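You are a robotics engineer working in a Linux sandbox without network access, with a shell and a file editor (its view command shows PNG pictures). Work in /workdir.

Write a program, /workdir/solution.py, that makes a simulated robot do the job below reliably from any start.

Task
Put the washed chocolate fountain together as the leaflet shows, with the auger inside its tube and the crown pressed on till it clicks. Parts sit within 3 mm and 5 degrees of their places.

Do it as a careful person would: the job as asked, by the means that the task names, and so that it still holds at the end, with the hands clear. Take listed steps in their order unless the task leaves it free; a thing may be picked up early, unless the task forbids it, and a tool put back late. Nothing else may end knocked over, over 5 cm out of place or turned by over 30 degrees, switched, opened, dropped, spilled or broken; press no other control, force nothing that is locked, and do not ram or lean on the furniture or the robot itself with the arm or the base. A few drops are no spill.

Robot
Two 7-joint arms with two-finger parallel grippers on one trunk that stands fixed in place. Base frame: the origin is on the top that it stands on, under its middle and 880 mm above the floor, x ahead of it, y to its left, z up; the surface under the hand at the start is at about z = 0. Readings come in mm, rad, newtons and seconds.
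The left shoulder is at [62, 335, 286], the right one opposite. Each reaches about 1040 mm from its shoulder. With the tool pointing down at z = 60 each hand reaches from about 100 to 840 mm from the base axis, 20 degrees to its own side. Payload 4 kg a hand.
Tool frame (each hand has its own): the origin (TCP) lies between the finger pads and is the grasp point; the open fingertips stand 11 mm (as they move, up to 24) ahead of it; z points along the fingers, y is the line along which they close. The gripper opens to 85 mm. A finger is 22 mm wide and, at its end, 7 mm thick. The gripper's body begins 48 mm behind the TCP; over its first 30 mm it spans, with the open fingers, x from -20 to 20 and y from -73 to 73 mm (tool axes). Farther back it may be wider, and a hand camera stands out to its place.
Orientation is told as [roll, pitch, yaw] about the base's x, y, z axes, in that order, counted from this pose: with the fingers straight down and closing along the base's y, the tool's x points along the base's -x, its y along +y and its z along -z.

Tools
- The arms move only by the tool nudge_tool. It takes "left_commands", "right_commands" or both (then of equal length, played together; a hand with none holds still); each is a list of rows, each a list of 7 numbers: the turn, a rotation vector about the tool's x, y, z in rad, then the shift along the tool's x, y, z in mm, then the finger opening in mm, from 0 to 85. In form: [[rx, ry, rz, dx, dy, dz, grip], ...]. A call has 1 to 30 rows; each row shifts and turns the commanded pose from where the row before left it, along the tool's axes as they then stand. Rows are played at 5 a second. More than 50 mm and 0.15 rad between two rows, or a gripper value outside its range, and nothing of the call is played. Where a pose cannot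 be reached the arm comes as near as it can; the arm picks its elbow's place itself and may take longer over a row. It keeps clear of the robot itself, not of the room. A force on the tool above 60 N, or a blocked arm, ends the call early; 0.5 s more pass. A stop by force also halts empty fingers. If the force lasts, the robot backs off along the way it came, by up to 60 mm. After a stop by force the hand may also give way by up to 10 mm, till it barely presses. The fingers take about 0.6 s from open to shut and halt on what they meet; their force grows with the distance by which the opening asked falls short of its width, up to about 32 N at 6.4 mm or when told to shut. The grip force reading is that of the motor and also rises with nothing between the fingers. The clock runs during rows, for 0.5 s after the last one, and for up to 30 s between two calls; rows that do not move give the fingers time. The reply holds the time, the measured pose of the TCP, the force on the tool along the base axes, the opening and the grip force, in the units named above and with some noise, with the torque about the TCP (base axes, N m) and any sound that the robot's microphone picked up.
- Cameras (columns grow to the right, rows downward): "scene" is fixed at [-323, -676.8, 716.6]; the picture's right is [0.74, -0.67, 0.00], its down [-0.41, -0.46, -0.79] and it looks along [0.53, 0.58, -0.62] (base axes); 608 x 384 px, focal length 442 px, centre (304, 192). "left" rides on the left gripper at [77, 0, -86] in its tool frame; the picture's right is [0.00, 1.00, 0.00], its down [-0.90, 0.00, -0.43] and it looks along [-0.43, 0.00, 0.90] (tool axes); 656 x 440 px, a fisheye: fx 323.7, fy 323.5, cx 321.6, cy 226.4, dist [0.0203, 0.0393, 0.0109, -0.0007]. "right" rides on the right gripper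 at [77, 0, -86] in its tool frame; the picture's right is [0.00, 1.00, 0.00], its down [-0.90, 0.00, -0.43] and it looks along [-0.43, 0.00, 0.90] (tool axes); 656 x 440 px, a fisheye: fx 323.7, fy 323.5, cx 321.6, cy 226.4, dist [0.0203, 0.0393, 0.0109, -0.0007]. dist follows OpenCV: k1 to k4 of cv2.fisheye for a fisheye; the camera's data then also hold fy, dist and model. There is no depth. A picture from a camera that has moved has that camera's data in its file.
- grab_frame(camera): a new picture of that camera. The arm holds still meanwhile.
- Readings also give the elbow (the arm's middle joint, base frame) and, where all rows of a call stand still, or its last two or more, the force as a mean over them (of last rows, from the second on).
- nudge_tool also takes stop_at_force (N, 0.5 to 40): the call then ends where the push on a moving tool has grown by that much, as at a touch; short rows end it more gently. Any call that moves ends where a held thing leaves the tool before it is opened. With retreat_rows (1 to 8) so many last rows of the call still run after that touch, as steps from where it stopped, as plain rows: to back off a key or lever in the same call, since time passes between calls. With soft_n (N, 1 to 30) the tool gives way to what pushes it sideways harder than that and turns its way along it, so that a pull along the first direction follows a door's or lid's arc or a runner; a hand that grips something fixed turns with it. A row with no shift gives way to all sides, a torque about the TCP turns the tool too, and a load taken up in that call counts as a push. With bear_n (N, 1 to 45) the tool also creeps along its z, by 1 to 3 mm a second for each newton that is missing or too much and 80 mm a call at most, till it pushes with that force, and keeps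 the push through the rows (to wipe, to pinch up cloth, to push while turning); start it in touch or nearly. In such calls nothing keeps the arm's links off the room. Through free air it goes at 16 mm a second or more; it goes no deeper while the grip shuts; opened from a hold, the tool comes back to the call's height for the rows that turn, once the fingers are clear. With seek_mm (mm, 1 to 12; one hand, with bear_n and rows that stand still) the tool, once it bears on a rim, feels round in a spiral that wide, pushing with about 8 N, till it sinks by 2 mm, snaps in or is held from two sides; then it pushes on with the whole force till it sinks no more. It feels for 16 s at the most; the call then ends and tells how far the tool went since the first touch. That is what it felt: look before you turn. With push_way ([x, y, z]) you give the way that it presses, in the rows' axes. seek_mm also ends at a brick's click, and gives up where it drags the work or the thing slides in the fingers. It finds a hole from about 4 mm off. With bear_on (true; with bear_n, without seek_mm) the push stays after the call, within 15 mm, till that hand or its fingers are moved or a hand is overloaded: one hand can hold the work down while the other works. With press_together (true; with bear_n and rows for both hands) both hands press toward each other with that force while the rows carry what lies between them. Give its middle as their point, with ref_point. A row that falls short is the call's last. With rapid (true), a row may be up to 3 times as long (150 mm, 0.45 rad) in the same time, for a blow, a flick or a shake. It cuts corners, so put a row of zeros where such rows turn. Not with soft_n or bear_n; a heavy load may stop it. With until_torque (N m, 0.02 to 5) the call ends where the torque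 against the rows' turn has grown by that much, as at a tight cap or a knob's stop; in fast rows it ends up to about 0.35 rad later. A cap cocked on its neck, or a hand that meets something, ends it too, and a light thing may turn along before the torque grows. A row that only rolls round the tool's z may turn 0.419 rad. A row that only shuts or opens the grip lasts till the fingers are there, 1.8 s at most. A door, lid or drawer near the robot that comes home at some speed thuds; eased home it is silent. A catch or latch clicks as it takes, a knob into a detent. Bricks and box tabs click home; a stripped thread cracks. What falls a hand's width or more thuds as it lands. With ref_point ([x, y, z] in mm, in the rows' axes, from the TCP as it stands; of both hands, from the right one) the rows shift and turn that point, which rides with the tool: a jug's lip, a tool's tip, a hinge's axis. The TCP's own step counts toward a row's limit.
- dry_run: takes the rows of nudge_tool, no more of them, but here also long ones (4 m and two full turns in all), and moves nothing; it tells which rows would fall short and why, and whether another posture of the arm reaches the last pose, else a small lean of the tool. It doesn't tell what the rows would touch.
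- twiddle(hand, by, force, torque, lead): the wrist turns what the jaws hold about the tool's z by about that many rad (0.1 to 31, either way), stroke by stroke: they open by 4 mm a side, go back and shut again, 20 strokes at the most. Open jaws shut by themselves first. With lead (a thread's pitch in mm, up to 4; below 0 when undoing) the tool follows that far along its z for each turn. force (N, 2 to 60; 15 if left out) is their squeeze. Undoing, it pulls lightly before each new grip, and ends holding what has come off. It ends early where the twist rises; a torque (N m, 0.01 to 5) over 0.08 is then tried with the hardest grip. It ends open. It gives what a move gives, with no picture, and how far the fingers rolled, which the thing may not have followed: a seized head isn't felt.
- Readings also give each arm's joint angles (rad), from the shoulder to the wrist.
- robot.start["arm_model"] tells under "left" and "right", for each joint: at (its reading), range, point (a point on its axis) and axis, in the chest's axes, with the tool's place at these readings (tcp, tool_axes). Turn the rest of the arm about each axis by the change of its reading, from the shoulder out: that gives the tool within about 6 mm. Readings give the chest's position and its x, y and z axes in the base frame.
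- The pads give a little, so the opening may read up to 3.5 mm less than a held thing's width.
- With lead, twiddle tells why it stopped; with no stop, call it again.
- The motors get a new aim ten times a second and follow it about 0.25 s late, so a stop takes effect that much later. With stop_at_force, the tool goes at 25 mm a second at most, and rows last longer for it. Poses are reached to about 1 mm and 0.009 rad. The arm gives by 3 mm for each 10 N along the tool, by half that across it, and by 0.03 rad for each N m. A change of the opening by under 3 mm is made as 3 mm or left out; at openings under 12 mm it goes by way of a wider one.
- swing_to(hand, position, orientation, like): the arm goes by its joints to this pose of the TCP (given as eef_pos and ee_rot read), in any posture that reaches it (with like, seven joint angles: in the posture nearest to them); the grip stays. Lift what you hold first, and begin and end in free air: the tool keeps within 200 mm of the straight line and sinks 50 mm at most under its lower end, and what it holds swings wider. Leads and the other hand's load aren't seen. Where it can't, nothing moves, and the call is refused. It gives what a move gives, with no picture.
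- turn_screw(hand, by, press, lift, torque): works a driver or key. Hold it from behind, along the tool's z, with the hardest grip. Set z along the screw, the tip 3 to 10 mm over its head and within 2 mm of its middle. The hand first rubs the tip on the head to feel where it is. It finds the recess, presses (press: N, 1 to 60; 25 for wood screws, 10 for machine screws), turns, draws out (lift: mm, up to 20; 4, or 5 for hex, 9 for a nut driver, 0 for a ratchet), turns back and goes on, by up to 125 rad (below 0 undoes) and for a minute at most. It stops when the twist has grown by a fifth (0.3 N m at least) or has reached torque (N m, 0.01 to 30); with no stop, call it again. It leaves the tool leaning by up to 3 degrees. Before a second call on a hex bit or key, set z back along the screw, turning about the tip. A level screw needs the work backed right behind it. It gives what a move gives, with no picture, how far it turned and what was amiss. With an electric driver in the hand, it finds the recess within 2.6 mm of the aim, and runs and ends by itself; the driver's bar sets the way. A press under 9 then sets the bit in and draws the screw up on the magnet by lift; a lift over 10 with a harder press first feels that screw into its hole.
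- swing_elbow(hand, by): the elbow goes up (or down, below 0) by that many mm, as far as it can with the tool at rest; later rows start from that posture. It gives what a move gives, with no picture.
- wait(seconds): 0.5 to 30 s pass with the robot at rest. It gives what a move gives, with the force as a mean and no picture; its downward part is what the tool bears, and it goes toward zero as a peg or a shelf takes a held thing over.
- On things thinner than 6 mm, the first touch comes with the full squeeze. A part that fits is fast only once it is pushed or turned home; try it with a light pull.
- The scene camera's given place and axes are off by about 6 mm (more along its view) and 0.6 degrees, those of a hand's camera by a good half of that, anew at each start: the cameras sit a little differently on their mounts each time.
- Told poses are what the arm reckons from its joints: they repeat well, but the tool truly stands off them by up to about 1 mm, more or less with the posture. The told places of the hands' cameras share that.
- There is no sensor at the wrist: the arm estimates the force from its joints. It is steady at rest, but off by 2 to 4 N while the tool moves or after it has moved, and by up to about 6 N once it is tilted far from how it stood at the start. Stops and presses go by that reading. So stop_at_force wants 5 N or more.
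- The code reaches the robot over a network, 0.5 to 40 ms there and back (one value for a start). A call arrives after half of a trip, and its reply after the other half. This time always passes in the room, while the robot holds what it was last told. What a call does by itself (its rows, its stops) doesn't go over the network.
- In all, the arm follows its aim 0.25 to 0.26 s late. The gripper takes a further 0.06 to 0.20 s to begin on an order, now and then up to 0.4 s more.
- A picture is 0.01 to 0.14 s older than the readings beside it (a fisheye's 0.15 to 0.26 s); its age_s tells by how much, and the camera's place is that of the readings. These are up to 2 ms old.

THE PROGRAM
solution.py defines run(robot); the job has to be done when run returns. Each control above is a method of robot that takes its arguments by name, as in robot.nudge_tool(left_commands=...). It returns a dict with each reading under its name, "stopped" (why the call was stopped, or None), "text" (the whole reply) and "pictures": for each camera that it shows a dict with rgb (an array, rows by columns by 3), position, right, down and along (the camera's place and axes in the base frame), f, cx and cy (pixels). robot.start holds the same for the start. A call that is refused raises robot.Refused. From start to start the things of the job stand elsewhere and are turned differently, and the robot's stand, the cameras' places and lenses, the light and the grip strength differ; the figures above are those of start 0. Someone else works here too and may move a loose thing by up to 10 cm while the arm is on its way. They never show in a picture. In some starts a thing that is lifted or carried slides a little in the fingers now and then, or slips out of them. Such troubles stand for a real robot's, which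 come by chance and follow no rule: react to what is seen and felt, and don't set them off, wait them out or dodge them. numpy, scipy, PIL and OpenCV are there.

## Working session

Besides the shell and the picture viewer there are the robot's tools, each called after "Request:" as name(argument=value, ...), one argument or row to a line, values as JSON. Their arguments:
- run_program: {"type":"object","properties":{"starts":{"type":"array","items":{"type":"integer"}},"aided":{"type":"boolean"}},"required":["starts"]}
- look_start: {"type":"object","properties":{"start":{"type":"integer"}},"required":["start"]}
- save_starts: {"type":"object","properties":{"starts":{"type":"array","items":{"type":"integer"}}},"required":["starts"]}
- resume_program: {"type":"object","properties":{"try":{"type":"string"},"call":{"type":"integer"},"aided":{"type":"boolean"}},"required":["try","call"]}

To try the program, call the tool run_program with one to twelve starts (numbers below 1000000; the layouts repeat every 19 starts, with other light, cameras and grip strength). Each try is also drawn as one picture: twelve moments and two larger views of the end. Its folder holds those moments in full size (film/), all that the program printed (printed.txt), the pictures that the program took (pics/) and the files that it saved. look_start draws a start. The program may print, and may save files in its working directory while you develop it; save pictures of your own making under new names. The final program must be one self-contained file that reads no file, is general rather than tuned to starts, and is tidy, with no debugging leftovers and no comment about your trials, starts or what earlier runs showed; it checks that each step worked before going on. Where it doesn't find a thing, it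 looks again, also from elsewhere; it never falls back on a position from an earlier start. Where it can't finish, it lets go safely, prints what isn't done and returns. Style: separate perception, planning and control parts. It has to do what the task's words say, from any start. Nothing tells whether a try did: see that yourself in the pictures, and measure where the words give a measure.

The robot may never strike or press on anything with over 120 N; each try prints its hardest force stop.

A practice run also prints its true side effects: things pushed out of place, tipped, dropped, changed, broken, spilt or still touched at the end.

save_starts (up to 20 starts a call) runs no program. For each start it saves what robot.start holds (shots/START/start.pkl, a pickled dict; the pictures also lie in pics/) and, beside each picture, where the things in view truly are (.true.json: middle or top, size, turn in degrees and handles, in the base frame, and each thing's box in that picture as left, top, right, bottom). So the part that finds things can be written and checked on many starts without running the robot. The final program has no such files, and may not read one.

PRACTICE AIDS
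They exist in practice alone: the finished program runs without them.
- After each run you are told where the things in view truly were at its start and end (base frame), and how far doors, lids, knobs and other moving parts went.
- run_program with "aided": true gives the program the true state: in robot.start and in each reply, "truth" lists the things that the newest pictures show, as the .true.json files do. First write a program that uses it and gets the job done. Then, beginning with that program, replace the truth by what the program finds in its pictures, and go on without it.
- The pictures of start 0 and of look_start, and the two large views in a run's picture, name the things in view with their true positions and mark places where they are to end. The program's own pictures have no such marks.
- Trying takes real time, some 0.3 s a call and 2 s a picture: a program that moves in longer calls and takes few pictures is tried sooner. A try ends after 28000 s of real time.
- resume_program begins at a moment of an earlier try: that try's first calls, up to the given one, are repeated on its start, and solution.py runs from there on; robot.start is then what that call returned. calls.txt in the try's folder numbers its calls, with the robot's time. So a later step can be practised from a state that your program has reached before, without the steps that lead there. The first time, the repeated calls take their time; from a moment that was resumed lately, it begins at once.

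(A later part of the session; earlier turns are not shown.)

```bash
cd /workdir && cat src/40_kin.py src/45_plan.py
```

```text
# ======================================================================================
# Planning: arms, clearances and ways
# ======================================================================================

class Chain:
    """The kinematics of one arm, for batches of postures."""

    def __init__(self, model, chest, chest_axes):
        self.at = np.array(model["at"])
        self.limits = np.array(model["range"])
        self.points = chest + np.array(model["point"]) @ chest_axes
        self.axes = unit(np.array(model["axis"]) @ chest_axes)
        self.tcp = chest + np.array(model["tcp"]) @ chest_axes
        self.tool = Rotation.from_matrix((np.array(model["tool_axes"]) @ chest_axes).T).as_matrix()
        self.cross = transposed(np.cross(self.axes[:, None], np.eye(3)))
        tcp, self.upright_tool, points, axes = self.forward(np.zeros(7))
        self.signs = np.sign(axes[:, 1] + axes[:, 2])
        self.shoulder = points[1]
        self.upper, self.fore, self.hand = np.diff([*points[[1, 3, 5], 2], tcp[2]])

    def forward(self, q):
        """TCP, tool axes, and a point and the axis of each joint."""
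        rotation = np.broadcast_to(np.eye(3), q.shape[:-1] + (3, 3))
        shift = np.zeros(q.shape[:-1] + (3,))
        points, axes = [], []
        for i in range(7):
            points.append(rotation @ self.points[i] + shift)
            axes.append(rotation @ self.axes[i])
            a, k = (q[..., i] - self.at[i])[..., None, None], self.cross[i]
            rotation = rotation @ (np.eye(3) + np.sin(a) * k + (1 - np.cos(a)) * (k @ k))
            shift = points[-1] - rotation @ self.points[i]
        return rotation @ self.tcp + shift, rotation @ self.tool, np.stack(points, -2), np.stack(axes, -2)

    def follow(self, q, tcp, tool, rounds=2):
        """Go toward a pose by least joint motion, as the arm does.  Gives the posture and the miss."""
        for _ in range(rounds):
            now, now_tool, points, axes = self.forward(q)
            twist = np.cross(transposed(now_tool), transposed(tool)).sum(axis=-2) / 2
            miss = np.concatenate([(tcp - now) / 1000, twist], axis=-1)
            columns = np.concatenate([np.cross(axes, now[..., None, :] - points) / 1000, axes], axis=-1)
            pull = np.linalg.solve(transposed(columns) @ columns + 2e-5 * np.eye(6), miss[..., None])
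            q = q + np.clip((columns @ pull)[..., 0], -0.4, 0.4)
        return q, 1000 * norm(miss[..., :3]) + 300 * norm(miss[..., 3:])

    def postures(self, tcp, tool):
        """Postures for each pose, over elbow swivels and both wrist bends: (pose index, q)."""
        grid = itertools.product(range(len(tcp)), np.radians([0, -22, 22, -45, 45]), (1, -1))
        grid = np.array(list(grid)).reshape(-1, 3)
        index, swivel, bend = grid[:, 0].astype(int), grid[:, 1:2], grid[:, 2]
        reach = tcp[index] - self.hand * tool[index, :, 2] - self.shoulder
        length = norm(reach)[:, None]
        usable = (length[:, 0] > 245) & (length[:, 0] < self.upper + self.fore - 15)
        index, swivel, bend, reach, length = (a[usable] for a in (index, swivel, bend, reach, length))
        if not len(index):
            return index, np.zeros((0, 7))
        way = reach / length
        across = unit(np.cross(UP, way))
        along = (self.upper ** 2 - self.fore ** 2 + length ** 2) / (2 * length)
        out = np.cross(way, across) * np.cos(swivel) + across * np.sin(swivel)
        upper = unit(way * along + out * np.sqrt(self.upper ** 2 - along ** 2))
        fore = unit(reach - self.upper * upper)
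        hinge = unit(np.cross(upper, fore))
        upper_frame, fore_frame = (np.stack([np.cross(hinge, z), hinge, z], axis=-1) for z in (upper, fore))
        ahead, behind = (self._zyz(upper_frame, np.full(len(index), s)) for s in (1, -1))
        wound = [np.abs(a[:, [0, 2]]).max(axis=1, keepdims=True) for a in (ahead, behind)]
        wrist = self._zyz(transposed(fore_frame) @ tool[index] @ self.upright_tool.T, bend)
        q = np.column_stack([np.where(wound[0] <= wound[1], ahead, behind), angle_between(upper, fore), wrist])
        q, miss = self.follow(q * self.signs, tcp[index], tool[index], 4)
        good = (miss < 1) & (self.strain(q) < np.inf)
        return index[good], q[good]

    @staticmethod
    def _zyz(m, sign):
        return np.column_stack([np.arctan2(sign * m[:, 1, 2], sign * m[:, 0, 2]),
                                sign * np.arccos(np.clip(m[:, 2, 2], -1, 1)),
                                np.arctan2(sign * m[:, 2, 1], -sign * m[:, 2, 0])])

    def strain(self, q):
        """How awkward a posture is: near a joint's end or a straight wrist.  Infinite if too near."""
        room = np.minimum(q - self.limits[:, 0], self.limits[:, 1] - q)
        room = room - [0.35, 0.3, 0.35, 0.04, 0.35, 0.15, 0.35]
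        cost = np.sum(np.maximum(1 - room / [0.6, 0.4, 0.6, 0.2, 0.6, 0.3, 0.6], 0) ** 2, axis=-1)
        cost = cost + 1.5 * np.maximum(1 - np.abs(q[..., 5]) / 0.5, 0) ** 2
        return np.where((room > 0).all(axis=-1), cost, np.inf)


FINGERS = 12


def hand_balls(opening):
    """Balls (x, y, z, radius) in the tool frame that cover a hand, its FINGERS first."""
    half, tip = opening / 2, float(fingertip(opening))
    pads = [(x, half + 4, tip - back, 4.5) for x in (-6.5, 6.5) for back in (4.5, 14)]
    links = [(0, half + 9, tip - 30, 11), (0, half + 14, tip - 50, 16), (0, half / 2 + 36, -58, 16),
             (0, 14, -70, 22), (12, 8, -57, 9), (48, 24, -168, 28)]
    middle = [(0, 0, -108, 42), (80, 0, -94, 20), (52, 0, -112, 14), (0, 0, -155, 46), (0, 0, -205, 46),
              (0, 0, -255, 46)]
    paired = [(x, s * y, z, r) for x, y, z, r in pads + links for s in (1, -1)]
    return np.array(paired + middle)


def load_balls(body):
    """Balls that cover a body, in the frame that its pose is given in."""
    radius, height = body.shape.radius, body.shape.height
    if body.shape.long:
        centres = [body.at(h) for h in np.linspace(radius, height - radius, 7)]
        return np.column_stack([centres, np.full(7, radius)])
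    ring = heading(np.arange(12) * np.pi / 6) * (radius - height / 2) @ basis(body.axis).T + body.middle
    return np.column_stack([np.vstack([ring, body.middle]), np.full(13, height / 2)])


def placed_balls(balls, tcp, tool):
    centres = tcp[..., None, :] + balls[:, :3] @ transposed(tool)
    return np.concatenate([centres, np.broadcast_to(balls[:, 3:], centres.shape[:-1] + (1,))], axis=-1)


def arm_balls(points):
    """Balls that cover an arm from its wrist to its shoulder, for its joints' points."""
    shoulder, elbow, wrist = (points[..., i, None, :] for i in (1, 3, 5))
    centres = np.concatenate([wrist + (elbow - wrist) * np.linspace(0, 1, 5)[:, None],
                              elbow + (shoulder - elbow) * np.linspace(0.2, 0.8, 4)[:, None]], axis=-2)
    radii = np.array([52, 46, 46, 50, 62, 55, 55, 55, 55.0])[:, None]
    return np.concatenate([centres, np.broadcast_to(radii, centres.shape[:-1] + (1,))], axis=-1)


def rod_distance(points, a, b):
    a, way = np.asarray(a, float), np.asarray(b, float) - a
    share = np.clip(np.sum((points - a) * way, axis=-1) / np.sum(way * way, axis=-1), 0, 1)
    return norm(points - a - share[..., None] * way)


def box_distance(points, low, high):
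    return norm(points - np.clip(points, low, high))


def way_through(nodes, clear):
    """A short way from the first node to the second, by links that pass the test `clear`; or None."""
    lengths = norm(nodes[:, None] - nodes)
    costs = 0.3 + lengths + 0.6 * lengths ** 2
    for _ in range(120):
        following = dijkstra(costs, indices=1, return_predecessors=True)[1]
        if following[0] < 0:
            break
        path = [0]
        while path[-1] != 1:
            path.append(following[path[-1]])
        path = np.array(path)
        blocked = np.flatnonzero(~clear(nodes[path[:-1]], nodes[path[1:]]))
        if not len(blocked):
            way = [0]
            while way[-1] < len(path) - 1:
                ahead = clear(nodes[path[way[-1:]]], nodes[path[way[-1] + 1:]])
                way.append(way[-1] + 1 + max(np.flatnonzero(ahead), default=0))
            return list(nodes[path[way[1:]]])
        for a, b in zip(path[blocked], path[blocked + 1]):
            alike = np.outer(lengths[a] < 0.3 * lengths[a, b], lengths[b] < 0.3 * lengths[a, b])
            costs += 2.0 * (alike | alike.T)
            costs[a, b] = costs[b, a] = np.inf
    return None


@dataclass
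class Room:
    """What one arm has to keep clear of: furniture, the robot itself and the parts."""

    # Boxes, by two corners, as near as they may be: the wall shelf, and tall things at the back and far right.
    SHELF = np.array([[345, -np.inf, 510], [np.inf, np.inf, np.inf]])
    TALL = np.array([[[515, -np.inf, 0], [np.inf, -300, 280]], [[375, -np.inf, 0], [np.inf, -790, 310]]])
    LEAFLET_FOOT, LEAFLET_SLOPE = 470.0, 0.73
    CROWDED_FROM = 340.0                             # crockery may stand on the counter behind this
    ABOVE_FLAT, ABOVE_LOW, ABOVE_ALL = 32.0, 90.0, 155.0    # over boards; low parts; anything loose

    chain: Chain
    bodies: list
    other_arm: np.ndarray                            # balls that cover it
    floor: float                                     # how high the hand keeps on its ways

    @property
    def travel_height(self):
        return self.floor + 18

    def lift_height(self, point):
        """How high a hand at this point has to rise before it may travel."""
        below = [body for body in self.bodies if norm((body.middle - point)[:2]) < 75]
        return max([self.floor, *(body.top[2] for body in below)]) + 18

    def without(self, *shapes):
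        return replace(self, bodies=[body for body in self.bodies if body.shape not in shapes])

    def down_to(self, q, balls):
        """The room, its floor lowered if need be to let the hand be in these postures."""
        z, radii = np.moveaxis(placed_balls(balls, *self.chain.forward(q)[:2])[..., 2:], -1, 0)
        return replace(self, floor=min(self.floor, (z - radii).min() - 16))

    def headroom(self, q, balls):
        """The least distance from the wall shelf of the arm and of these balls on its tool."""
        tcp, tool, points, _ = self.chain.forward(q)
        every = np.concatenate([placed_balls(balls, tcp, tool), arm_balls(points)], axis=-2)
        return (box_distance(every[..., :3], *self.SHELF) - every[..., 3]).min(axis=-1)

    def gap(self, q, balls, floor=None):
        """The least clearance of the arm and of these balls on its tool."""
        tcp, tool, points, _ = self.chain.forward(q)
        on_tool = placed_balls(balls, tcp, tool)
        every = np.concatenate([on_tool, arm_balls(points)], axis=-2)
        centres, (x, _, z, radii) = every[..., :3], np.moveaxis(every, -1, 0)
        fixed = [z - (self.floor if floor is None else floor),
                 *(box_distance(centres, *box) for box in (self.SHELF, *self.TALL)),
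                 (self.LEAFLET_FOOT + self.LEAFLET_SLOPE * z - x) / np.hypot(1, self.LEAFLET_SLOPE),
                 rod_distance(centres, (0, 0, 0), (0, 0, 100)) - 85,
                 rod_distance(centres, (0, 0, 100), (-200, 0, 1000)) - 40,
                 *(body.distance(centres) for body in self.bodies)]
        gaps = [(np.minimum.reduce(fixed) - radii).min(axis=-1)]
        shoulder = self.chain.shoulder
        for a, b in ((shoulder * [1, 1, 0], shoulder), (shoulder * [1, -1, 0], shoulder * [1, -1, 1]),
                     (shoulder, points[..., 3, None, :])):
            gaps.append((rod_distance(on_tool[..., :3], a, b) - 55 - on_tool[..., 3]).min(axis=-1))
        big = every[..., np.r_[balls[:, 3] > 15, np.ones(9, bool)], :]
        for *centre, radius in self.other_arm:
            gaps.append((norm(big[..., :3] - centre) - big[..., 3]).min(axis=-1) - radius - 15)
        return np.minimum.reduce(gaps)

    def crowding(self, q, balls):
        """How far the hand reaches, low down, into the crowded back of the counter."""
        x, _, z, radii = np.moveaxis(placed_balls(balls, *self.chain.forward(q)[:2]), -1, 0)
        return np.maximum(np.minimum(x + radii - self.CROWDED_FROM, self.ABOVE_ALL + radii - z), 0).max(axis=-1)

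    def passable(self, start, goal, balls, haste=10.0):
        """A test for the postures on a way: well clear of all, but for a stretch from an end that is not.

        There the clearance has to grow by `haste` mm for each rad that the joints move.
        """
        ends = np.array([start, goal])
        gaps, crowdings = self.gap(ends, balls) - 3, self.crowding(ends, balls) + 8

        def test(q):
            gained = haste * np.maximum(norm(q[..., None, :] - ends) - 0.3, 0)
            least = np.minimum((gaps + gained).min(axis=-1), 15)
            most = np.maximum((crowdings - 2 * gained).max(axis=-1), 8)
            return (self.gap(q, balls) > least) & (self.crowding(q, balls) < most)
        return test

    def waypoints(self, start, goal, balls, spacing):
        """Free postures, no nearer to each other than the spacing, that a way might lead through."""
        random = np.random.default_rng(0)
        places = random.uniform([140, -620, self.floor + 40], [330, 620, 400], (160, 3))
        tools = tool_axes(heading(random.uniform(0, 2 * np.pi, 160)), UP, random.uniform(0, 0.9, 160))
        between = start + (goal - start) * np.clip(random.uniform(-0.2, 1.2, (1500, 1)), 0, 1)
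        between += random.normal(0, 1, (1500, 7)) * random.choice([1, 2.5, 4.5], (1500, 1)) * (0.1 + spacing / 6)
        q = np.vstack([self.chain.postures(places, tools)[1], between[self.chain.strain(between) < np.inf]])
        q = q[(self.gap(q, balls) > 24) & (self.crowding(q, balls) < 1) & (self.chain.forward(q)[1][:, 2, 2] < -0.1)]
        q = q[np.argsort((norm(q - start) + norm(q - goal)) * random.uniform(1, 1.5, len(q)))]
        return q[~np.tril(norm(q[:, None] - q) < spacing, -1).any(axis=1)][:350]

    def route(self, start, goal, balls):
        """Postures that lead by straight joint moves from start to goal, or None."""
        def clear(passable, a, b):
            shares = np.linspace(0, 1, 3 + int(np.abs(b - a).sum(axis=-1).max() / 0.2))[1:-1, None, None]
            return passable(a + (b - a) * shares).all(axis=0)

        for spacing, haste in ((0.25, 40.0), (0.45, 20.0), (0.7, 10.0)):
            test = partial(clear, self.passable(start, goal, balls, haste))
            if test(start[None], goal[None])[0]:
                return [goal]
            way = way_through(np.vstack([start, goal, self.waypoints(start, goal, balls, spacing)]), test)
            if way:
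                return way
        return None

    def glide(self, start, goal, balls):
        """The tool poses of a joint move, if the arm can follow them safely by itself; else None."""
        count = 1 + int(max(norm(goal - start), np.abs(goal - start).sum() / 2) / 0.11)
        poses = list(zip(*self.chain.forward(np.linspace(start, goal, count + 1)[1:])[:2]))
        path = [start]
        for pose in poses:
            path.append(self.chain.follow(path[-1], *pose, rounds=3)[0])
        path = np.array(path)
        steady = np.abs(path[-1] - goal).max() < 0.45 and np.abs(np.diff(path, axis=0)).max() < 0.2
        safe = (self.chain.strain(path[1:]) < 2.5).all() and self.passable(start, goal, balls)(path).all()
        return poses if steady and safe else None


def steps_between(a, b, length=25.0, angle=0.13):
    """Poses from a to b (each a batch of TCPs and tool axes), straight and evenly turning."""
    twist = turn_vector(transposed(a[1]) @ b[1])
    count = max(1, int(np.ceil(max(norm(b[0] - a[0]).max() / length, norm(twist).max() / angle))))
    return [(a[0] + (b[0] - a[0]) * k / count, a[1] @ turn(twist * k / count)) for k in range(1, count + 1)]


def rehearse(chain, q, poses):
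    """Play straight moves through the poses from postures q.  Gives each leg's postures, and a cost."""
    now, legs, worst, travel = chain.forward(q)[:2], [], np.zeros(len(q)), np.zeros(len(q))
    for pose in poses:
        leg = []
        for step in steps_between(now, pose, 30.0, 0.2):
            before = q
            q, miss = chain.follow(q, *step)
            travel += norm(q - before)
            lost = (miss > 12) | (np.abs(q - before).max(axis=1) > 0.55)
            worst = np.where(lost, np.inf, np.maximum(worst, chain.strain(q)))
            leg.append(q)
        legs.append(np.array(leg))
        now = pose
    return legs, worst + 0.15 * travel



CAMERA_PLACE = np.array([77.0, 0.0, -86.0])      # in the tool frame
CAMERA_PITCH = 0.444                             # the camera looks this far toward the fingers


def plan_view(room, start, balls, target, distance, azimuth=None, slant=0.1):
    """Postures, best first, whose camera sees the target from this distance.

    The line of sight is about `slant` off the vertical; `azimuth` is where the camera's side of
    the hand should point.
    """
    grid = np.array(list(itertools.product(np.radians(np.arange(-180, 180, 15)), np.radians([0, 20, 40, 60]),
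                                           (-0.25, -0.05, 0.15))))
    toward, lean, in_picture = grid.T
    tool = tool_axes(heading(toward), UP, lean)
    sight = CAMERA_PITCH + in_picture
    ray = np.column_stack([-np.sin(sight), np.zeros(len(grid)), np.cos(sight)])
    tcp = target - apply(tool, CAMERA_PLACE + distance * ray)
    cost = 3 * np.abs(np.abs(lean - sight) - slant) + np.abs(in_picture + 0.1)
    if azimuth is not None:
        cost += 2 * angle_between(heading(toward), heading(azimuth))
    index, q = room.chain.postures(tcp, tool)
    q = q[np.argsort(cost[index] + room.chain.strain(q) + 0.4 * norm(q - start))][:400]
    return q[(room.gap(q, balls) > 15) & (room.crowding(q, balls) < 1)]


def plan_parking(room, start, balls):
    """Postures, best first, at the arm's own end of the counter, out of the other arm's way."""
    side = np.sign(room.chain.shoulder[1])
    toward = np.radians(np.arange(-180, 180, 30))
    tcp = np.tile([215.0, 610.0 * side, 290.0], (len(toward), 1))
    _, q = room.chain.postures(tcp, tool_axes(heading(toward), UP, np.zeros(len(toward))))
    q = q[np.argsort(2 * room.chain.strain(q) + 0.4 * norm(q - start))]
    return q[room.gap(q, balls) > 15]
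```

```bash
cd /workdir && cat src/46_transfer.py src/50_scene.py src/60_hand.py
```

```text
LEANS = (0.0, 0.2, 0.4, 0.6, 0.85, 1.05, 1.3, 1.55)
AZIMUTHS = np.radians(np.arange(0, 360, 15))
SPARE_OPENING = 15.0                             # the open fingers stand this much wider than a part


def raised(tcp, tool, balls, height):
    """The pose lifted, if need be, till all these balls are above the height."""
    z, radii = np.moveaxis(placed_balls(balls, tcp, tool)[..., 2:], -1, 0)
    return tcp + UP * np.maximum(height - (z - radii).min(axis=-1), 0)[..., None], tool


def clearance(bodies, balls):
    """The least distance of these placed balls from the bodies."""
    gaps = [(body.distance(balls[..., :3]) - balls[..., 3]).min(axis=-1) for body in bodies]
    return np.minimum.reduce([np.full(balls.shape[:-2], np.inf), *gaps])


@dataclass
class Grasp:
    """A way to take a part: the side from which the hand leans in, how far, and how deep the pads reach.

    With a lean below zero the hand is rolled over, so that its camera is nearer the part's foot.
    """
    body: Body
    toward: np.ndarray
    lean: float
    depth: float
    lying: bool                                      # whether the part lies now, or is to be laid down
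    from_foot: bool = False                          # whether lean and depth count from the other end
    run_up: float = 75.0                             # between the hand's first and last look at the part

    def pose(self, back=0.0):
        """The tool's pose at the grip, or drawn back from it along the fingers."""
        end = self.body.flipped() if self.from_foot else self.body
        axis, lean = end.axis, abs(self.lean)
        toward = unit(self.toward - axis * (self.toward @ axis)[..., None])
        tool = tool_axes(toward, axis, np.full(toward.shape[:-1], lean))
        c, s = np.cos(lean), max(np.sin(lean), 1e-6)
        rise = 0.35 * self.depth
        inside = (min(22 * c, rise * c / s) - min(30 * s, rise * s / c)) / 2
        if self.lying:
            inside = max(inside, 22 * c - 8)         # the pads end 8 mm under a lying part's axis
        lowest_corner = end.top - self.depth * axis - inside * toward
        tcp = lowest_corner - tool @ [-11.0, 0.0, fingertip(self.body.shape.width) + back]
        return tcp, tool * [-1, -1, 1] if self.lean < 0 else tool

    @property
    def stand_offs(self):
        """How far back the hand takes its first and its last look at the part."""
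        last = 22 + min(self.depth / np.cos(self.lean), 38)
        return last + self.run_up, last


@dataclass
class Site:
    """Where a part's foot is to be, the height where it first meets something, and what it goes on."""
    foot: np.ndarray
    entry: float
    stack: list
    dislike: float = 0.0
    lying: bool = False

    def standing(self, held):
        """What is to stand upright here: a held part, or a flat thing that covers it as it lies."""
        if not self.lying:
            return held
        up = unit(held.axis * held.axis[2] - UP)
        return Body(LYING, held.middle - held.shape.radius * up, up)

    def at(self, height):
        return self.foot + UP * (np.asarray(height, float)[..., None] - self.foot[2])

    def above(self, room):
        return self.at(max(self.entry + 18, room.travel_height))

    def holds(self, body):
        """Whether a part at this pose is home."""
        offset = body.foot - self.foot
        return body.tilt < 0.08 and norm(offset[:2]) < 5 and abs(offset[2]) < body.shape.slack + 0.3


def carrying_pose(held, foot, like):
    """The pose, near the axes `like`, that stands a held part upright with its foot here."""
    tool = shortest_turn(like @ held.axis, UP) @ like
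    return foot - tool @ held.foot, tool


def lowest_reach(held, site):
    """How low a held part's foot can go before the hand itself would meet the stack."""
    heights = np.linspace(site.entry, site.foot[2], 60)
    balls = placed_balls(hand_balls(held.shape.width)[FINGERS:], *carrying_pose(held, site.at(heights), TOOL_DOWN))
    return heights[max(np.cumprod(clearance(site.stack, balls) > 6).sum() - 1, 0)]


def path_cost(room, legs, balls):
    """What it costs to take a hand low along these postures: infinite if it could meet something."""
    q = np.concatenate(legs)
    gap = room.gap(q, balls[FINGERS:], Room.ABOVE_FLAT).min(axis=0)
    fingers = placed_balls(balls[:FINGERS], *room.chain.forward(q)[:2])
    gap = np.minimum(gap, clearance(room.bodies, fingers).min(axis=0))
    on_counter = (fingers[..., 2] - fingers[..., 3]).min(axis=(0, 2)) < 3
    cost = 0.004 * np.maximum(28 - gap, 0) ** 2 + 0.015 * room.crowding(q, balls).max(axis=0)
    return np.where((gap < 3) | on_counter, np.inf, cost)


def plan_placing(room, start, held, site, aside=np.zeros(3)):
    """Postures, best first, from which a held part can be put on the site; and their costs.

    They stand off from over the site by `aside`, in the tool's axes.
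    """
    axis, held = held.axis, site.standing(held)
    empty = hand_balls(held.shape.width + SPARE_OPENING)
    tcp, tool = carrying_pose(held, site.above(room), turn(UP * AZIMUTHS[:, None]) @ TOOL_DOWN)
    index, q = room.chain.postures(tcp + tool @ aside, tool)
    laden = np.vstack([hand_balls(held.shape.width), load_balls(held)])
    usable = room.gap(q, laden) > 10
    index, q = index[usable], q[usable]
    if not len(q):
        return q, np.zeros(0)
    tcp, tool = tcp[index], tool[index]
    drop = lowest_reach(held, site) - site.foot[2]
    down = tcp - site.above(room) + site.foot + drop * UP, tool
    clear = max(site.above(room)[2], site.foot[2] + held.shape.height + 25)
    legs, cost = rehearse(room.chain, q, [(tcp, tool), down, raised(*down, empty, clear)])
    cost += path_cost(room.without(*(body.shape for body in site.stack)), legs, empty)
    cost += 0.03 * drop + (0 if start is None else 0.25 * norm(q - start))
    if site.lying:                                   # it is best stood up again by an arm that its top points to
        far_shoulder = np.abs(room.chain.shoulder) * [1, -np.sign(site.foot[1]), 0]
        cost += 1.2 * angle_between(tool @ axis, unit(far_shoulder - site.foot))
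    order = np.argsort(cost)[:np.isfinite(cost).sum()]
    return q[order], cost[order]


def grasps(body, lying, failed_leans):
    """The grasps to consider, each from all sides at once, as (dislike, grasp); the most liked first."""
    shape, options = body.shape, []
    ends = [(body, False)]
    if body.tilt > 1:
        ends.append((body.flipped(), False) if shape is COLLAR else (body, True))
    leans = (*LEANS, *-np.array(LEANS[3:])) if lying else LEANS
    depths = (*shape.depths, 20, 50, 85) if lying and shape.long else shape.depths
    sides = turn(body.axis * AZIMUTHS[:, None]) @ unit(np.cross(body.axis, np.cross(body.axis, UP + [1e-3, 0, 0])))
    for lean, depth, (end, from_foot) in itertools.product(leans, depths, ends):
        dislike = 2.5 * abs(abs(lean) - (1.05 if lying else shape.lean)) + 0.5 * (lean < 0)
        dislike += 0.3 * depths.index(depth) + 0.7 * failed_leans.count(lean)
        if lean not in shape.blind_leans:
            options.append((dislike, Grasp(end, sides, lean, depth, lying, from_foot)))
    return sorted(options, key=lambda option: option[0])


def way_out(body, others):
    """The shift that frees a part, just lifted, from whatever hangs over it."""
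    shifts = np.vstack([np.zeros(3), *(r * heading(AZIMUTHS) for r in (12, 24, 40))]) + 12 * UP
    path = np.concatenate([shifts[:, None] / 2, shifts[:, None] + np.arange(0, 120, 8)[:, None] * UP], axis=1)
    gaps = clearance(others, placed_balls(load_balls(body), path, np.eye(3)))
    return shifts[np.argmax(np.minimum(gaps, 5).mean(axis=1) + np.minimum(gaps.min(axis=1), 4) - 0.06 * norm(shifts))]


def plan_taking(room, start, grasp):
    """From where a grasp can be made: its sides, postures to begin with, postures after the lift, costs."""
    body = grasp.body
    empty = hand_balls(body.shape.width + SPARE_OPENING)
    tcp, tool = grasp.pose()
    on_hand = placed_balls(empty, tcp, tool)
    sides = np.flatnonzero((tool[:, 2, 2] < -0.42) & (clearance([body], on_hand) > 0.5)
                           & (clearance(room.bodies, on_hand) > 2) & (on_hand[..., 2].min(axis=1) > 6))
    first_look = grasp.pose(grasp.stand_offs[0])[0]
    index, q = room.chain.postures(*raised(first_look[sides], tool[sides], empty, room.travel_height))
    usable = room.gap(q, empty) > 10
    sides, q = sides[index[usable]], q[usable]
    if not len(q):
        return sides, q, q, np.zeros(0)
    grip = tcp[sides], tool[sides]
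    freed = grip[0] + way_out(body, room.bodies), grip[1]
    lifted = raised(*freed, load_balls(body.in_tool(tcp[0], tool[0])), room.lift_height(body.middle))
    legs, cost = rehearse(room.chain, q, [(first_look[sides], grip[1]), grip, freed, lifted])
    cost += path_cost(room, legs, empty) + 0.15 * norm(q - start)
    return tuple(values[np.isfinite(cost)] for values in (sides, q, legs[-1][-1], cost))


def plan_pick(room, start, body, sites, failed_leans=()):
    """Ways to take a loose part and put it on one of the sites: (cost, posture, grasp, site), best first."""
    room, ways = room.without(body.shape), []

    def promising(cost):
        return not ways or cost < min(way[0] for way in ways)

    for dislike, grasp in grasps(body, body.tilt > 1 or sites[0].lying, failed_leans):
        if not promising(dislike + 1):
            break
        sides, postures, lifted, costs = plan_taking(room, start, grasp)
        if not len(sides):                           # under the shelf the hand has to keep low
            dislike, grasp = dislike + 2, replace(grasp, run_up=25.0)
            sides, postures, lifted, costs = plan_taking(replace(room, floor=Room.ABOVE_FLAT + 10), start, grasp)
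        held = grasp.body.in_tool(*(values[0] for values in grasp.pose()))
        for site in sites if len(sides) else ():
            if (site.lying or not grasp.from_foot) and promising(dislike + costs.min() + site.dislike + 0.3):
                placings, placing_costs = plan_placing(room, None, held, site)
                if len(placings):
                    onward = (placing_costs + 0.3 * norm(placings - lifted[:, None])).min(axis=1)
                    ways += [(cost, q, replace(grasp, toward=grasp.toward[side]), site) for cost, q, side
                             in zip(dislike + site.dislike + costs + onward, postures, sides)]
    return sorted(ways, key=lambda way: way[0])


def side_steps(shot, held, above, guide):
    """Steps aside from over the site, in the tool's axes, to see the guide past a load; with costs, best first."""
    tcp, tool = carrying_pose(held, above, TOOL_DOWN)
    steps = np.vstack([np.zeros(3), *(r * heading(AZIMUTHS[::2]) for r in (50, 70, 95, 130, 180, 240))])
    rim = (guide.middle if guide.shape is BASE else guide.top) + heading(AZIMUTHS) * (guide.shape.radius + 7)
    points = ((rim - steps[:, None] - tcp) @ tool).reshape(-1, 3)
    eye = (shot.eye - shot.tcp) @ shot.axes
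    seen = shot.shows(shot.tcp + points @ shot.axes.T) & ~held.shape.hides(held.local(points), held.local(eye))
    costs = 0.015 * norm(steps) - 10 * seen.reshape(len(steps), -1).mean(axis=1)
    return [(costs[i] - costs.min(), steps[i] @ tool) for i in np.argsort(costs)]


def plan_approach(room, start, shot, held, site, guide):
    """Postures, best first, beside the site, that show the guide and from which a part can be fitted."""
    here, ways = room.chain.forward(start)[0], []
    for dislike, aside in side_steps(shot, held, site.above(room), guide)[:40]:
        if ways and dislike > 0.8:
            break
        postures, costs = plan_placing(room, start, held, site, aside)
        note('CARRY aside', aside, dislike, costs[:1])  #dbg
        ways += zip(dislike + costs + 0.004 * norm(room.chain.forward(postures)[0] - here), postures)
    return [q for _, q in sorted(ways, key=lambda way: way[0])]


def free_spots(shots, bodies, radius, near_to):
    """Bare places on the counter that these shots show, where a part could be stood; best first."""
    spots = np.array([(x, y, 0.0) for x in range(170, 341, 15) for y in range(-480, 481, 15)])
    patch = np.vstack([r * heading(AZIMUTHS) for r in np.linspace(4, radius + 13, 8)])
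    unevenness = np.full(len(spots), np.inf)
    for shot in shots:
        where = shot.index(shot.project(spots[:, None] + patch))
        grey = cv2.GaussianBlur(shot.rgb.mean(axis=2), (0, 0), 1.2)[where] / shot.ground.mean()
        shown = shot.free[where].all(axis=1) & (np.abs(np.log(grey.mean(axis=1))) < 0.5)
        unevenness[shown] = np.minimum(unevenness, np.ptp(grey, axis=1) / grey.mean(axis=1))[shown]
    room = np.minimum.reduce([body.distance(spots + z * UP) for body in bodies for z in (10, 80)])
    bare = (unevenness < 0.3 + 0.003 * radius) & (room > radius + 30)
    cost = 8 * unevenness - 0.02 * np.minimum(room, radius + 95)
    cost += 0.003 * norm(spots - near_to) + 0.01 * np.abs(spots[:, 0] - 290)
    chosen = []
    for spot in spots[bare][np.argsort(cost[bare])]:
        if all(norm(spot - other) > 50 for other in chosen):
            chosen.append(spot)
    return chosen


class Scene:
    """What is known of the counter: the fountain so far, the loose parts and what else stands near."""

    def __init__(self):
        self.stack, self.loose, self.crockery, self.snags = [], {}, [], []
        self.mislaid = dict.fromkeys(ORDER)          # parts to look for, each as last seen, or None

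    @property
    def bodies(self):
        return [*self.stack, *self.loose.values(), *self.crockery, *self.snags]

    @property
    def unfitted(self):
        return [shape for shape in ORDER if not self.in_stack(shape)]

    def others(self, shape):
        return [body for body in self.bodies if body.shape is not shape]

    def in_stack(self, shape):
        return next((body for body in self.stack if body.shape is shape), None)

    def mislay(self, shape, last_seen=None):
        self.mislaid[shape] = self.loose.pop(shape, last_seen)

    def lay(self, body):
        """Note where a loose part is."""
        before = self.mislaid.pop(body.shape, None) or self.loose.get(body.shape)
        self.loose[body.shape] = right_way_up(body, before) if before else body

    def seat(self, shape):
        """Note that a part is home in the fountain."""
        self.mislaid.pop(shape, None)
        self.stack.append(Body(shape, self.site(shape).foot))

    def floor(self, but=None):
        """How high the hands keep on their ways: over all that is loose, but for this part."""
        tall = [body.shape for body in self.loose.values() if body.top[2] > Room.ABOVE_LOW - 20]
        tall += [shape for shape in self.mislaid if shape.long]
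        return Room.ABOVE_ALL if set(tall) - {but} else Room.ABOVE_LOW

    def site(self, shape):
        """The place of a part in the fountain."""
        middle = self.in_stack(shape.guide).top
        return Site(np.array([middle[0], middle[1], shape.seat]), shape.entry, list(self.stack))

    def loose_on_fountain(self):
        return next((body for body in self.loose.values() if norm((body.middle - self.stack[0].foot)[:2]) < 30), None)

    def fallen_on(self, shape):
        """The loose parts that lie against this one, or it itself if it lies."""
        body = self.loose.get(shape)
        return body and [other.shape for other in self.loose.values() if other.tilt > 1 and body.distance(
            other.at(np.linspace(0, other.shape.height, 20)[:, None])).min() < other.shape.radius + 4]

# ======================================================================================
# Control
# ======================================================================================

class Trouble(Exception):
    """A step did not go as planned; the job looks again and tries it anew."""


class NoWay(Trouble):
    """An arm cannot get to where it was to go."""


class Hand:
    """One arm with its gripper and camera."""

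    def __init__(self, robot, side):
        self.robot, self.side = robot, side
        start = robot.start
        self.chain = Chain(start["arm_model"][side], np.array(start["chest position"]),
                           np.array(start["chest axes"]))
        self.sign = np.sign(self.chain.shoulder[1])
        self.mount = Mount()
        self.load = None                             # the part that it holds, in the tool frame
        self.parked = False
        self.heard_click = False
        self._read(start)
        self.grip = float(np.clip(self.opening, 0, 85))

    def _read(self, reply):
        self.reply = reply
        sounds = " ".join(line for line in reply["text"].splitlines() if line.startswith("heard"))
        self.heard_click |= "snap" in sounds or "click" in sounds
        if self.side + "_eef_pos" in reply:
            self.tcp = np.array(reply[self.side + "_eef_pos"], float)
            self.tool = Rotation.from_euler("xyz", reply[self.side + "_ee_rot"]).as_matrix() @ TOOL_DOWN
            self.q = np.array(reply[self.side + "_joint angles"], float)
            self.force = np.array(reply[self.side + "_contact_force"], float)  #dbg
            self.opening = float(reply[self.side + "_opening"])

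    def _call(self, control, **arguments):
        """Call one of the robot's controls; gives why it was stopped, or None."""
        try:
            self._read(getattr(self.robot, control)(**arguments))
        except self.robot.Refused as refusal:
            raise NoWay(f"the {self.side} arm refused a move: {refusal}") from None
        if self.slipped:
            raise Trouble(f"the {self.load.shape.name} slipped out of the {self.side} hand")
        return self.reply.get("stopped")

    @property
    def slipped(self):
        return bool(self.load) and abs(self.opening - self.load.shape.width) > 9

    @property
    def carried(self):
        return self.load.moved(self.tool, self.tcp)

    @property
    def balls(self):
        return np.vstack([hand_balls(self.opening), *([load_balls(self.load)] if self.load else [])])

    @property
    def fingertips(self):
        half = self.opening / 2 + 4
        return self.tcp + np.array([[0, y, fingertip(self.opening) - 3] for y in (-half, half)]) @ self.tool.T

    def outline(self, q):
        """Balls that cover the whole arm in a posture."""
        tcp, tool, points, _ = self.chain.forward(q)
        on_tool = placed_balls(self.balls, tcp, tool)
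        return np.vstack([on_tool[on_tool[:, 3] > 11], arm_balls(points)])

    def rows(self, poses, length=40.0, angle=0.145):
        rows, now = [], (self.tcp, self.tool)
        for pose in poses:
            for step in steps_between(now, pose, length, angle):
                twist, shift = turn_vector(now[1].T @ step[1]), now[1].T @ (step[0] - now[0])
                rows.append([*map(float, twist), *map(float, shift), self.grip])
                now = step
        return rows

    def play(self, rows, **options):
        """Play rows; gives why they were stopped, or None."""
        for first in range(0, len(rows), 30):
            stopped = self._call("nudge_tool", **{self.side + "_commands": rows[first:first + 30]}, **options)
            if stopped:
                return stopped
        return None

    def move(self, *poses, length=40.0):
        """Straight moves through free air."""
        stopped = self.play(self.rows(poses, length))
        if stopped:
            raise Trouble(f"the {self.side} hand was stopped: {stopped}")
        if norm(self.tcp - poses[-1][0]) > 12:
            raise NoWay(f"the {self.side} hand fell short of its aim")

    def shift(self, by):
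        self.move((self.tcp + by, self.tool), length=25.0)

    def touch(self, pose, length):
        """Go toward a pose in rows of this length till the tool meets something; gives whether it did."""
        stopped = self.play(self.rows([pose], length), stop_at_force=6.0)
        if stopped and "changed by as much" not in stopped:
            raise Trouble(f"the {self.side} hand was stopped: {stopped}")
        return bool(stopped)

    def feel(self, shift, length):
        start = self.tcp  #dbg
        met = self.touch((self.tcp + shift, self.tool), length)
        note('feel', shift, '->', self.tcp - start, 'F', self.force, met)  #dbg
        return met

    def ease_down(self, tcp, tool):
        """Come down on a pose in short steps, averaging out how far the arm strays from its aim."""
        met = self.touch((tcp + 6 * UP, tool), 4.0)
        for step, height in enumerate((6, 4, 2), start=2):
            miss, twist = tcp + height * UP - self.tcp, turn_vector(tool @ self.tool.T)
            met = met or self.touch((self.tcp + miss / step - 2 * UP, turn(twist / step) @ self.tool), 4.0)
        note('ease', self.tcp - tcp, np.degrees(turn_vector(self.tool @ tool.T)), met)  #dbg
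        return met

    def press(self, force):
        """Push straight down with this force for a moment, then ease off."""
        self.play([[0.0] * 6 + [self.grip]] * 7, bear_n=force, push_way=(-UP @ self.tool).tolist())
        note('pressed', force, self.force, self.heard_click)  #dbg

    def rise(self, height):
        """Go straight up till the hand and its load are above this height."""
        tcp, tool = raised(self.tcp, self.tool, self.balls, height)
        if tcp[2] > self.tcp[2] + 1:
            self.move((self.tcp + UP * min(24, tcp[2] - self.tcp[2]) / 2, tool), (tcp, tool), length=24.0)

        self.grip = float(opening)
        self.play([[0.0] * 6 + [self.grip]] * 2)

    def swing(self, goal):
        """Go by the joints to a posture, in short swings that keep to the straight joint move."""
        start = self.q
        count = int(np.ceil((np.abs(goal - start) / [1.5, 0.8, 1.5, 0.8, 1.5, 1.0, 3.0]).max()))
        for q in np.linspace(start, goal, count + 1)[1:]:
            tcp, tool = self.chain.forward(q)[:2]
            angles = Rotation.from_matrix(tool @ TOOL_DOWN).as_euler("xyz")
            stopped = self._call("swing_to", hand=self.side, position=tcp.tolist(), orientation=angles.tolist(),
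                                 like=q.tolist())
            if stopped:
                raise Trouble(f"the {self.side} arm was stopped: {stopped}")

    def travel(self, room, goals):
        """Go through free air to the first of these postures that a way leads to; gives its index."""
        self.parked, tried = False, []
        for index, goal in enumerate(goals):
            if len(tried) >= 6 or any(np.abs(goal - other)[:6].max() < 0.4 for other in tried):
                continue
            tried.append(goal)
            room_used = room.down_to(np.array([self.q, goal]), self.balls)
            try:
                for via in room_used.route(self.q, goal, self.balls) or ():
                    poses = room_used.glide(self.q, via, self.balls)
                    if poses:
                        self.move(*poses, length=48.0)
                    if np.abs(self.q - via).max() > 0.6 or not poses:
                        self.swing(via)
                    if np.array_equal(via, goal):
                        return index
            except NoWay:
                continue
        raise NoWay(f"the {self.side} arm found no way to its aim")

    def shoot(self):
        """A picture from the hand's camera, once the arm has come to rest."""
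        time.sleep(0.35)
        self._call("grab_frame", camera=self.side)
        return Shot(self.reply["pictures"][self.side], self.mount, self.tcp, self.tool, self.opening)
```

```bash
cd /workdir && cat src/62_arms.py src/64_scout.py
```

```text
class Arms:
    """Both arms: one works while the other waits at its own end of the counter."""

    def __init__(self, robot, scene):
        self.scene = scene
        self.hands = [Hand(robot, "left"), Hand(robot, "right")]

    def other(self, hand):
        return self.hands[hand is self.hands[0]]

    def room(self, hand, shape=None):
        """The room of a hand that is to deal with this part."""
        other = self.other(hand)
        wide_load = hand.load and hand.load.shape is BOWL    # it starts clear of the tall parts, and leaves them
        floor = Room.ABOVE_LOW if wide_load else self.scene.floor(shape)
        return Room(hand.chain, self.scene.bodies, other.outline(other.q), floor)

    def cleared_room(self, hand, shape):
        """The same, as it will be once the other arm is parked."""
        room, other = self.room(hand, shape), self.other(hand)
        if not other.parked:
            for q in plan_parking(self.room(other), other.q, other.balls)[:1]:
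                room.other_arm = other.outline(q)
        return room

    def draw_back(self):
        """Bring the hands out from under the shelf."""
        for hand in self.hands:
            if hand.tcp[0] > 270:
                hand.move((np.r_[270, hand.tcp[1:]], hand.tool))

    def lift(self, hand, floor=None):
        """Go straight up to where a hand and its load are free to travel, or as far as the shelf allows."""
        room = self.room(hand)
        room = replace(room, floor=floor or room.floor)
        height = room.lift_height(hand.tcp)
        tcp, tool = raised(hand.tcp, hand.tool, hand.balls, height)
        (leg,), _ = rehearse(hand.chain, hand.q[None], [(tcp[None], tool[None])])
        headroom = room.headroom(np.vstack([hand.q, leg[:, 0]]), hand.balls)
        free_share = np.cumprod(headroom[1:] > min(2, headroom[0] - 1)).mean()
        hand.rise(height - (1 - free_share) * (tcp[2] - hand.tcp[2]))

    def park(self, hand):
        if not hand.parked:
            room = self.room(hand)
            hand.travel(room, plan_parking(room, hand.q, hand.balls))
            hand.parked = True

    def use(self, hand, shape=None):
        """Clear the way for a hand; gives its room."""
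        self.park(self.other(hand))
        return self.room(hand, shape)

    def look(self, target, distance, azimuth=None, slant=0.1, hand=None):
        """A shot of the target by this hand, or else by the nearer empty one; None if out of reach."""
        hand = hand or min(self.hands, key=lambda h: (bool(h.load), -h.sign * target[1]))
        room = replace(self.use(hand), floor=Room.ABOVE_ALL)
        try:
            self.lift(hand, room.floor)
            hand.travel(room, plan_view(room, hand.q, hand.balls, np.asarray(target, float), distance, azimuth, slant))
        except NoWay:
            return None
        return hand.shoot()

    def looks(self, target, distance, azimuths, slant=0.1, hand=None):
        return list(filter(None, (self.look(target, distance, azimuth, slant, hand) for azimuth in azimuths)))


class Scout:
    """Moves the cameras about to find things, and keeps the scene up to date."""

    FAR, CLOSE = 400.0, 290.0

    def __init__(self, arms, scene):
        self.arms, self.scene = arms, scene
        self.surveyed = False
        self.turns = itertools.cycle((0.0, 0.9, -0.9, 1.6, -0.5))    # each new search looks from elsewhere

    def sweep(self, hand, turned=0.0):
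        """Shots that cover a hand's half of the counter."""
        shots = [self.arms.look((300, y * hand.sign, 0), self.FAR, (azimuth + turned) * hand.sign, hand=hand)
                 for y, azimuth in ((520, 0.4), (340, 0.0), (130, -0.3))]
        return list(filter(None, shots))

    def view_counter(self, point, further):
        """Shots of the counter about a point, and so many more from ever farther along it."""
        offsets = (0, -150, 150, -300, 300)[:1 + 2 * further]
        return [shot for y in sorted({np.clip(point[1] + offset, -400, 400) for offset in offsets})
                for shot in self.arms.looks(np.array([270.0, y, 0.0]), self.FAR, (None,))]

    def calibrate(self, hand, base, shots):
        """Look at the motor base from two sides, and learn from it how the hand's camera sits."""
        shots += self.arms.looks(base.middle, self.CLOSE, hand.sign * np.array([-1.7, 0.4]), hand=hand)
        return fit([base], [resting_prior(base)], shots, (7, 6, 5) + COARSE, calibrate=True)[0]

    def find_base(self):
        """Sweep the counter with both hands and find the motor base; gives the shots."""
        shots = []
        for turned, (first, second) in ((0.0, self.arms.hands), (0.9, self.arms.hands[::-1])):
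            shots += self.sweep(first, turned)
            for guess in guesses([Body(BASE, np.zeros(3))], [Overhead(shot) for shot in shots], COUNTER, 2):
                base = self.calibrate(first, guess, shots)
                note('base', guess.score, base)  #dbg
                if base.score > LIKELY:
                    shots += self.sweep(second, turned)
                    self.scene.stack = [self.calibrate(second, base, shots)]
                    return shots
                for hand in self.arms.hands:
                    hand.mount.error = np.zeros(6)
        raise Trouble("the motor base was not found")

    def survey(self):
        """Find everything, and learn how the cameras sit."""
        shots = self.find_base()
        overheads = [Overhead(shot) for shot in shots]
        for shape in (BOWL, LARGE, MIDDLE, SMALL, CROWN, COLLAR):
            self.choose(shape, find(shape, shots, overheads, self.scene.bodies))
        bodies = self.scene.bodies
        priors = [resting_prior(body) if levelled(body) else near(body, 10, 4, 0.15) for body in bodies]
        base, *loose = fit(bodies, priors, shots, (2.5, 2) + FINE, calibrate=True)
        self.scene.stack, self.scene.loose = [base], {body.shape: body for body in loose}
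        note('calibrated', base, *loose, *[hand.mount.error * [1, 1, 1, 57, 57, 57] for hand in self.arms.hands])  #dbg
        overheads = [Overhead(shot) for shot in shots]
        self.scene.crockery = find_beaker(shots, overheads, self.scene.bodies)
        note('beaker', *self.scene.crockery)  #dbg
        area = COUNTER
        for body in find(AUGER, shots, overheads, self.scene.bodies)[:1]:
            area = around(body.middle, 243) if body.score > LIKELY else area
        for shape in (TUBE, AUGER):                  # they were stood to dry side by side
            self.choose(shape, find(shape, shots, overheads, self.scene.bodies, area))

    def inspect(self, body):
        """Close shots of what may be this part.  A lying tube shows best from its ends, an auger from its sides."""
        if body.tilt < 1 or not body.shape.long:
            return self.arms.looks(body.middle, self.CLOSE, (-0.8, 0.8), 0.3)
        along = np.arctan2(body.axis[1], body.axis[0])
        if body.shape is TUBE:
            return self.arms.looks(body.middle, self.CLOSE, along + np.array([0, np.pi]), 0.6)
        return self.arms.looks(body.middle, self.CLOSE, along + np.array([0.5, -0.5]) * np.pi, 0.25)

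    def choose(self, shape, candidates, fallen=False):
        """Take one of these for the part, after a closer look if in doubt; gives whether it did."""
        note('candidates', *candidates[:3])  #dbg
        rivals = [body for body in candidates[:3] if body.score > max(0.18, 0.65 * candidates[0].score)]
        doubtful = rivals[1:] or fallen or any(body.tilt > 1 for body in rivals)
        if rivals and rivals[0].score > (SURE if doubtful else LIKELY + 0.05):
            self.scene.lay(rivals[0])
            return True
        found = []
        for body in rivals:
            if all(other.score < SURE - 0.05 and norm(other.middle - body.middle) > 40 for other in found):
                shots = self.inspect(body)
                found += find(shape, shots, [Overhead(shot) for shot in shots], self.scene.others(shape),
                              around(body.middle, 80), body, fallen)[:1]
                note('  closer', *found)  #dbg
        found = [body for body in found if body.score > LIKELY]
        if found:
            self.scene.lay(max(found, key=lambda b: b.score))
        return bool(found)

    def catch_up(self):
        """Find whatever is not yet known, or is no longer where it was seen."""
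        scene = self.scene
        if not scene.stack:
            self.arms.draw_back()
            self.survey()
        if BASE in scene.mislaid:
            self.search_fountain()
            del scene.mislaid[BASE]
        for shape, last_seen in list(scene.mislaid.items()):
            self.search(shape, last_seen)
        if not self.surveyed:
            scene.loose[TUBE], self.surveyed = right_way_up(scene.loose[TUBE], scene.loose[AUGER]), True
            note('way up', scene.loose[TUBE], scene.loose[TUBE].axis)  #dbg

    def search(self, shape, last_seen):
        """Find a part anew: first near where it was last seen, then all over the counter."""
        note('SEARCH', shape.name, last_seen)  #dbg

        def among(shots, area, fallen=False):
            overheads, others = [Overhead(shot) for shot in shots], self.scene.others(shape)
            return self.choose(shape, find(shape, shots, overheads, others, area, None, fallen), fallen)

        turned = next(self.turns)
        if last_seen:
            spot = last_seen.middle * [1, 1, 0]
            if shape is self.scene.unfitted[0] and norm(spot - self.scene.stack[0].foot) < 60:
                if self.see_on_site(shape, self.arms.looks(self.scene.site(shape).at(shape.seat + shape.height / 2),
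                                                           self.CLOSE, (-0.8, 0.8), 0.5)):
                    return
            if among(self.arms.looks(spot, self.FAR, turned + np.array([-1.2, 1.2]), 0.25), around(spot, 200), True):
                return
        side = last_seen.middle[1] if last_seen else 0
        for hand in sorted(self.arms.hands, key=lambda h: -h.sign * side):
            if among(self.sweep(hand, turned), COUNTER):
                return
        raise Trouble(f"the {shape.name} was not found")

    def search_fountain(self):
        """Find the fountain anew, near where it stood."""
        stack = self.scene.stack
        marker = stack[:2][-1]
        shots = self.arms.looks(marker.middle, self.FAR, (-0.7, 0.7))
        rough = guesses([Body(marker.shape, marker.foot * UP)], [Overhead(shot) for shot in shots],
                        around(marker.foot, 160), 3)
        shifts = [(body.foot - marker.foot) * [1, 1, 0] for body in rough]
        rest = [body for body in stack if body is not marker]
        found = [fit([body], [resting_prior(body)], shots, COARSE, [other.shifted(shift) for other in rest])[0]
                 for body, shift in zip(rough, shifts)]
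        note('fountain', *found)  #dbg
        best = max(found, key=lambda b: b.score, default=None)
        if not best or best.score < LIKELY:
            raise Trouble("the fountain was not found")
        stack[:] = [body.shifted((best.foot - marker.foot) * [1, 1, 0]) for body in stack]

    def see_loose(self, body, shots):
        """Learn from the shots, the newest last, just where a loose part is; gives its pose."""
        others = self.scene.others(body.shape)
        seen = refine(body, shots, others)
        note('seen', seen, seen.middle - body.middle)  #dbg
        if seen.score < 0.28 or norm(seen.middle - body.middle) > 12 or not still_there(seen, shots[-1], others):
            raise Trouble(f"the {body.shape.name} is not where it was")
        self.scene.lay(seen)
        return seen

    def see_load(self, hand):
        """Take a shot and learn from it how the hand holds its part; gives the shot."""
        shot, carried = hand.shoot(), hand.carried
        seen = find_held(carried, shot)
        note('load', seen, 'change', (seen.foot - carried.foot) @ hand.tool, np.degrees((seen.axis - carried.axis) @ hand.tool))  #dbg
        if seen.score > 0.25:
            hand.load = seen.in_tool(hand.tcp, hand.tool)
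        shot.carried = [hand.carried]
        return shot

    def see_stack(self, shots, guide):
        """Learn from shots just where the fountain and its guiding part stand."""
        stack = self.scene.stack
        marker = stack[:2][-1]
        seen, = fit([marker], [near(marker, 10, 0.7, 0.003)], shots, (6, 5) + COARSE, self.scene.others(marker.shape))
        note('marker', seen, seen.foot - marker.foot)  #dbg
        if seen.score < 0.25:
            self.scene.mislay(BASE)
            raise Trouble("the fountain is not where it was")
        stack[:] = [body.shifted((seen.foot - marker.foot) * [1, 1, 0]) for body in stack]
        index = [body.shape for body in stack].index(guide)
        seen, = fit([stack[index]], [near(stack[index], 2, 0.7, 0.008)], shots, COARSE[2:], self.scene.others(guide))
        note('guide', seen, seen.top - stack[index].top)  #dbg
        if seen.score > 0.25:
            stack[index] = Body(guide, np.r_[seen.top[:2], guide.seat])

    def see_on_site(self, shape, shots, caught_too=True):
        """Learn from shots whether a part is on its seat, or caught above it; gives whether it is."""
        site = self.scene.site(shape)
        seen = find_on_site(shape, site, shots)
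        note('ON SITE', seen, seen.foot - site.foot, site.holds(seen))  #dbg
        if seen.score > LIKELY - 0.05 and site.holds(seen):
            self.scene.seat(shape)
        elif seen.score > LIKELY + 0.05 and caught_too:
            self.scene.lay(seen)
        else:
            return False
        return True
```

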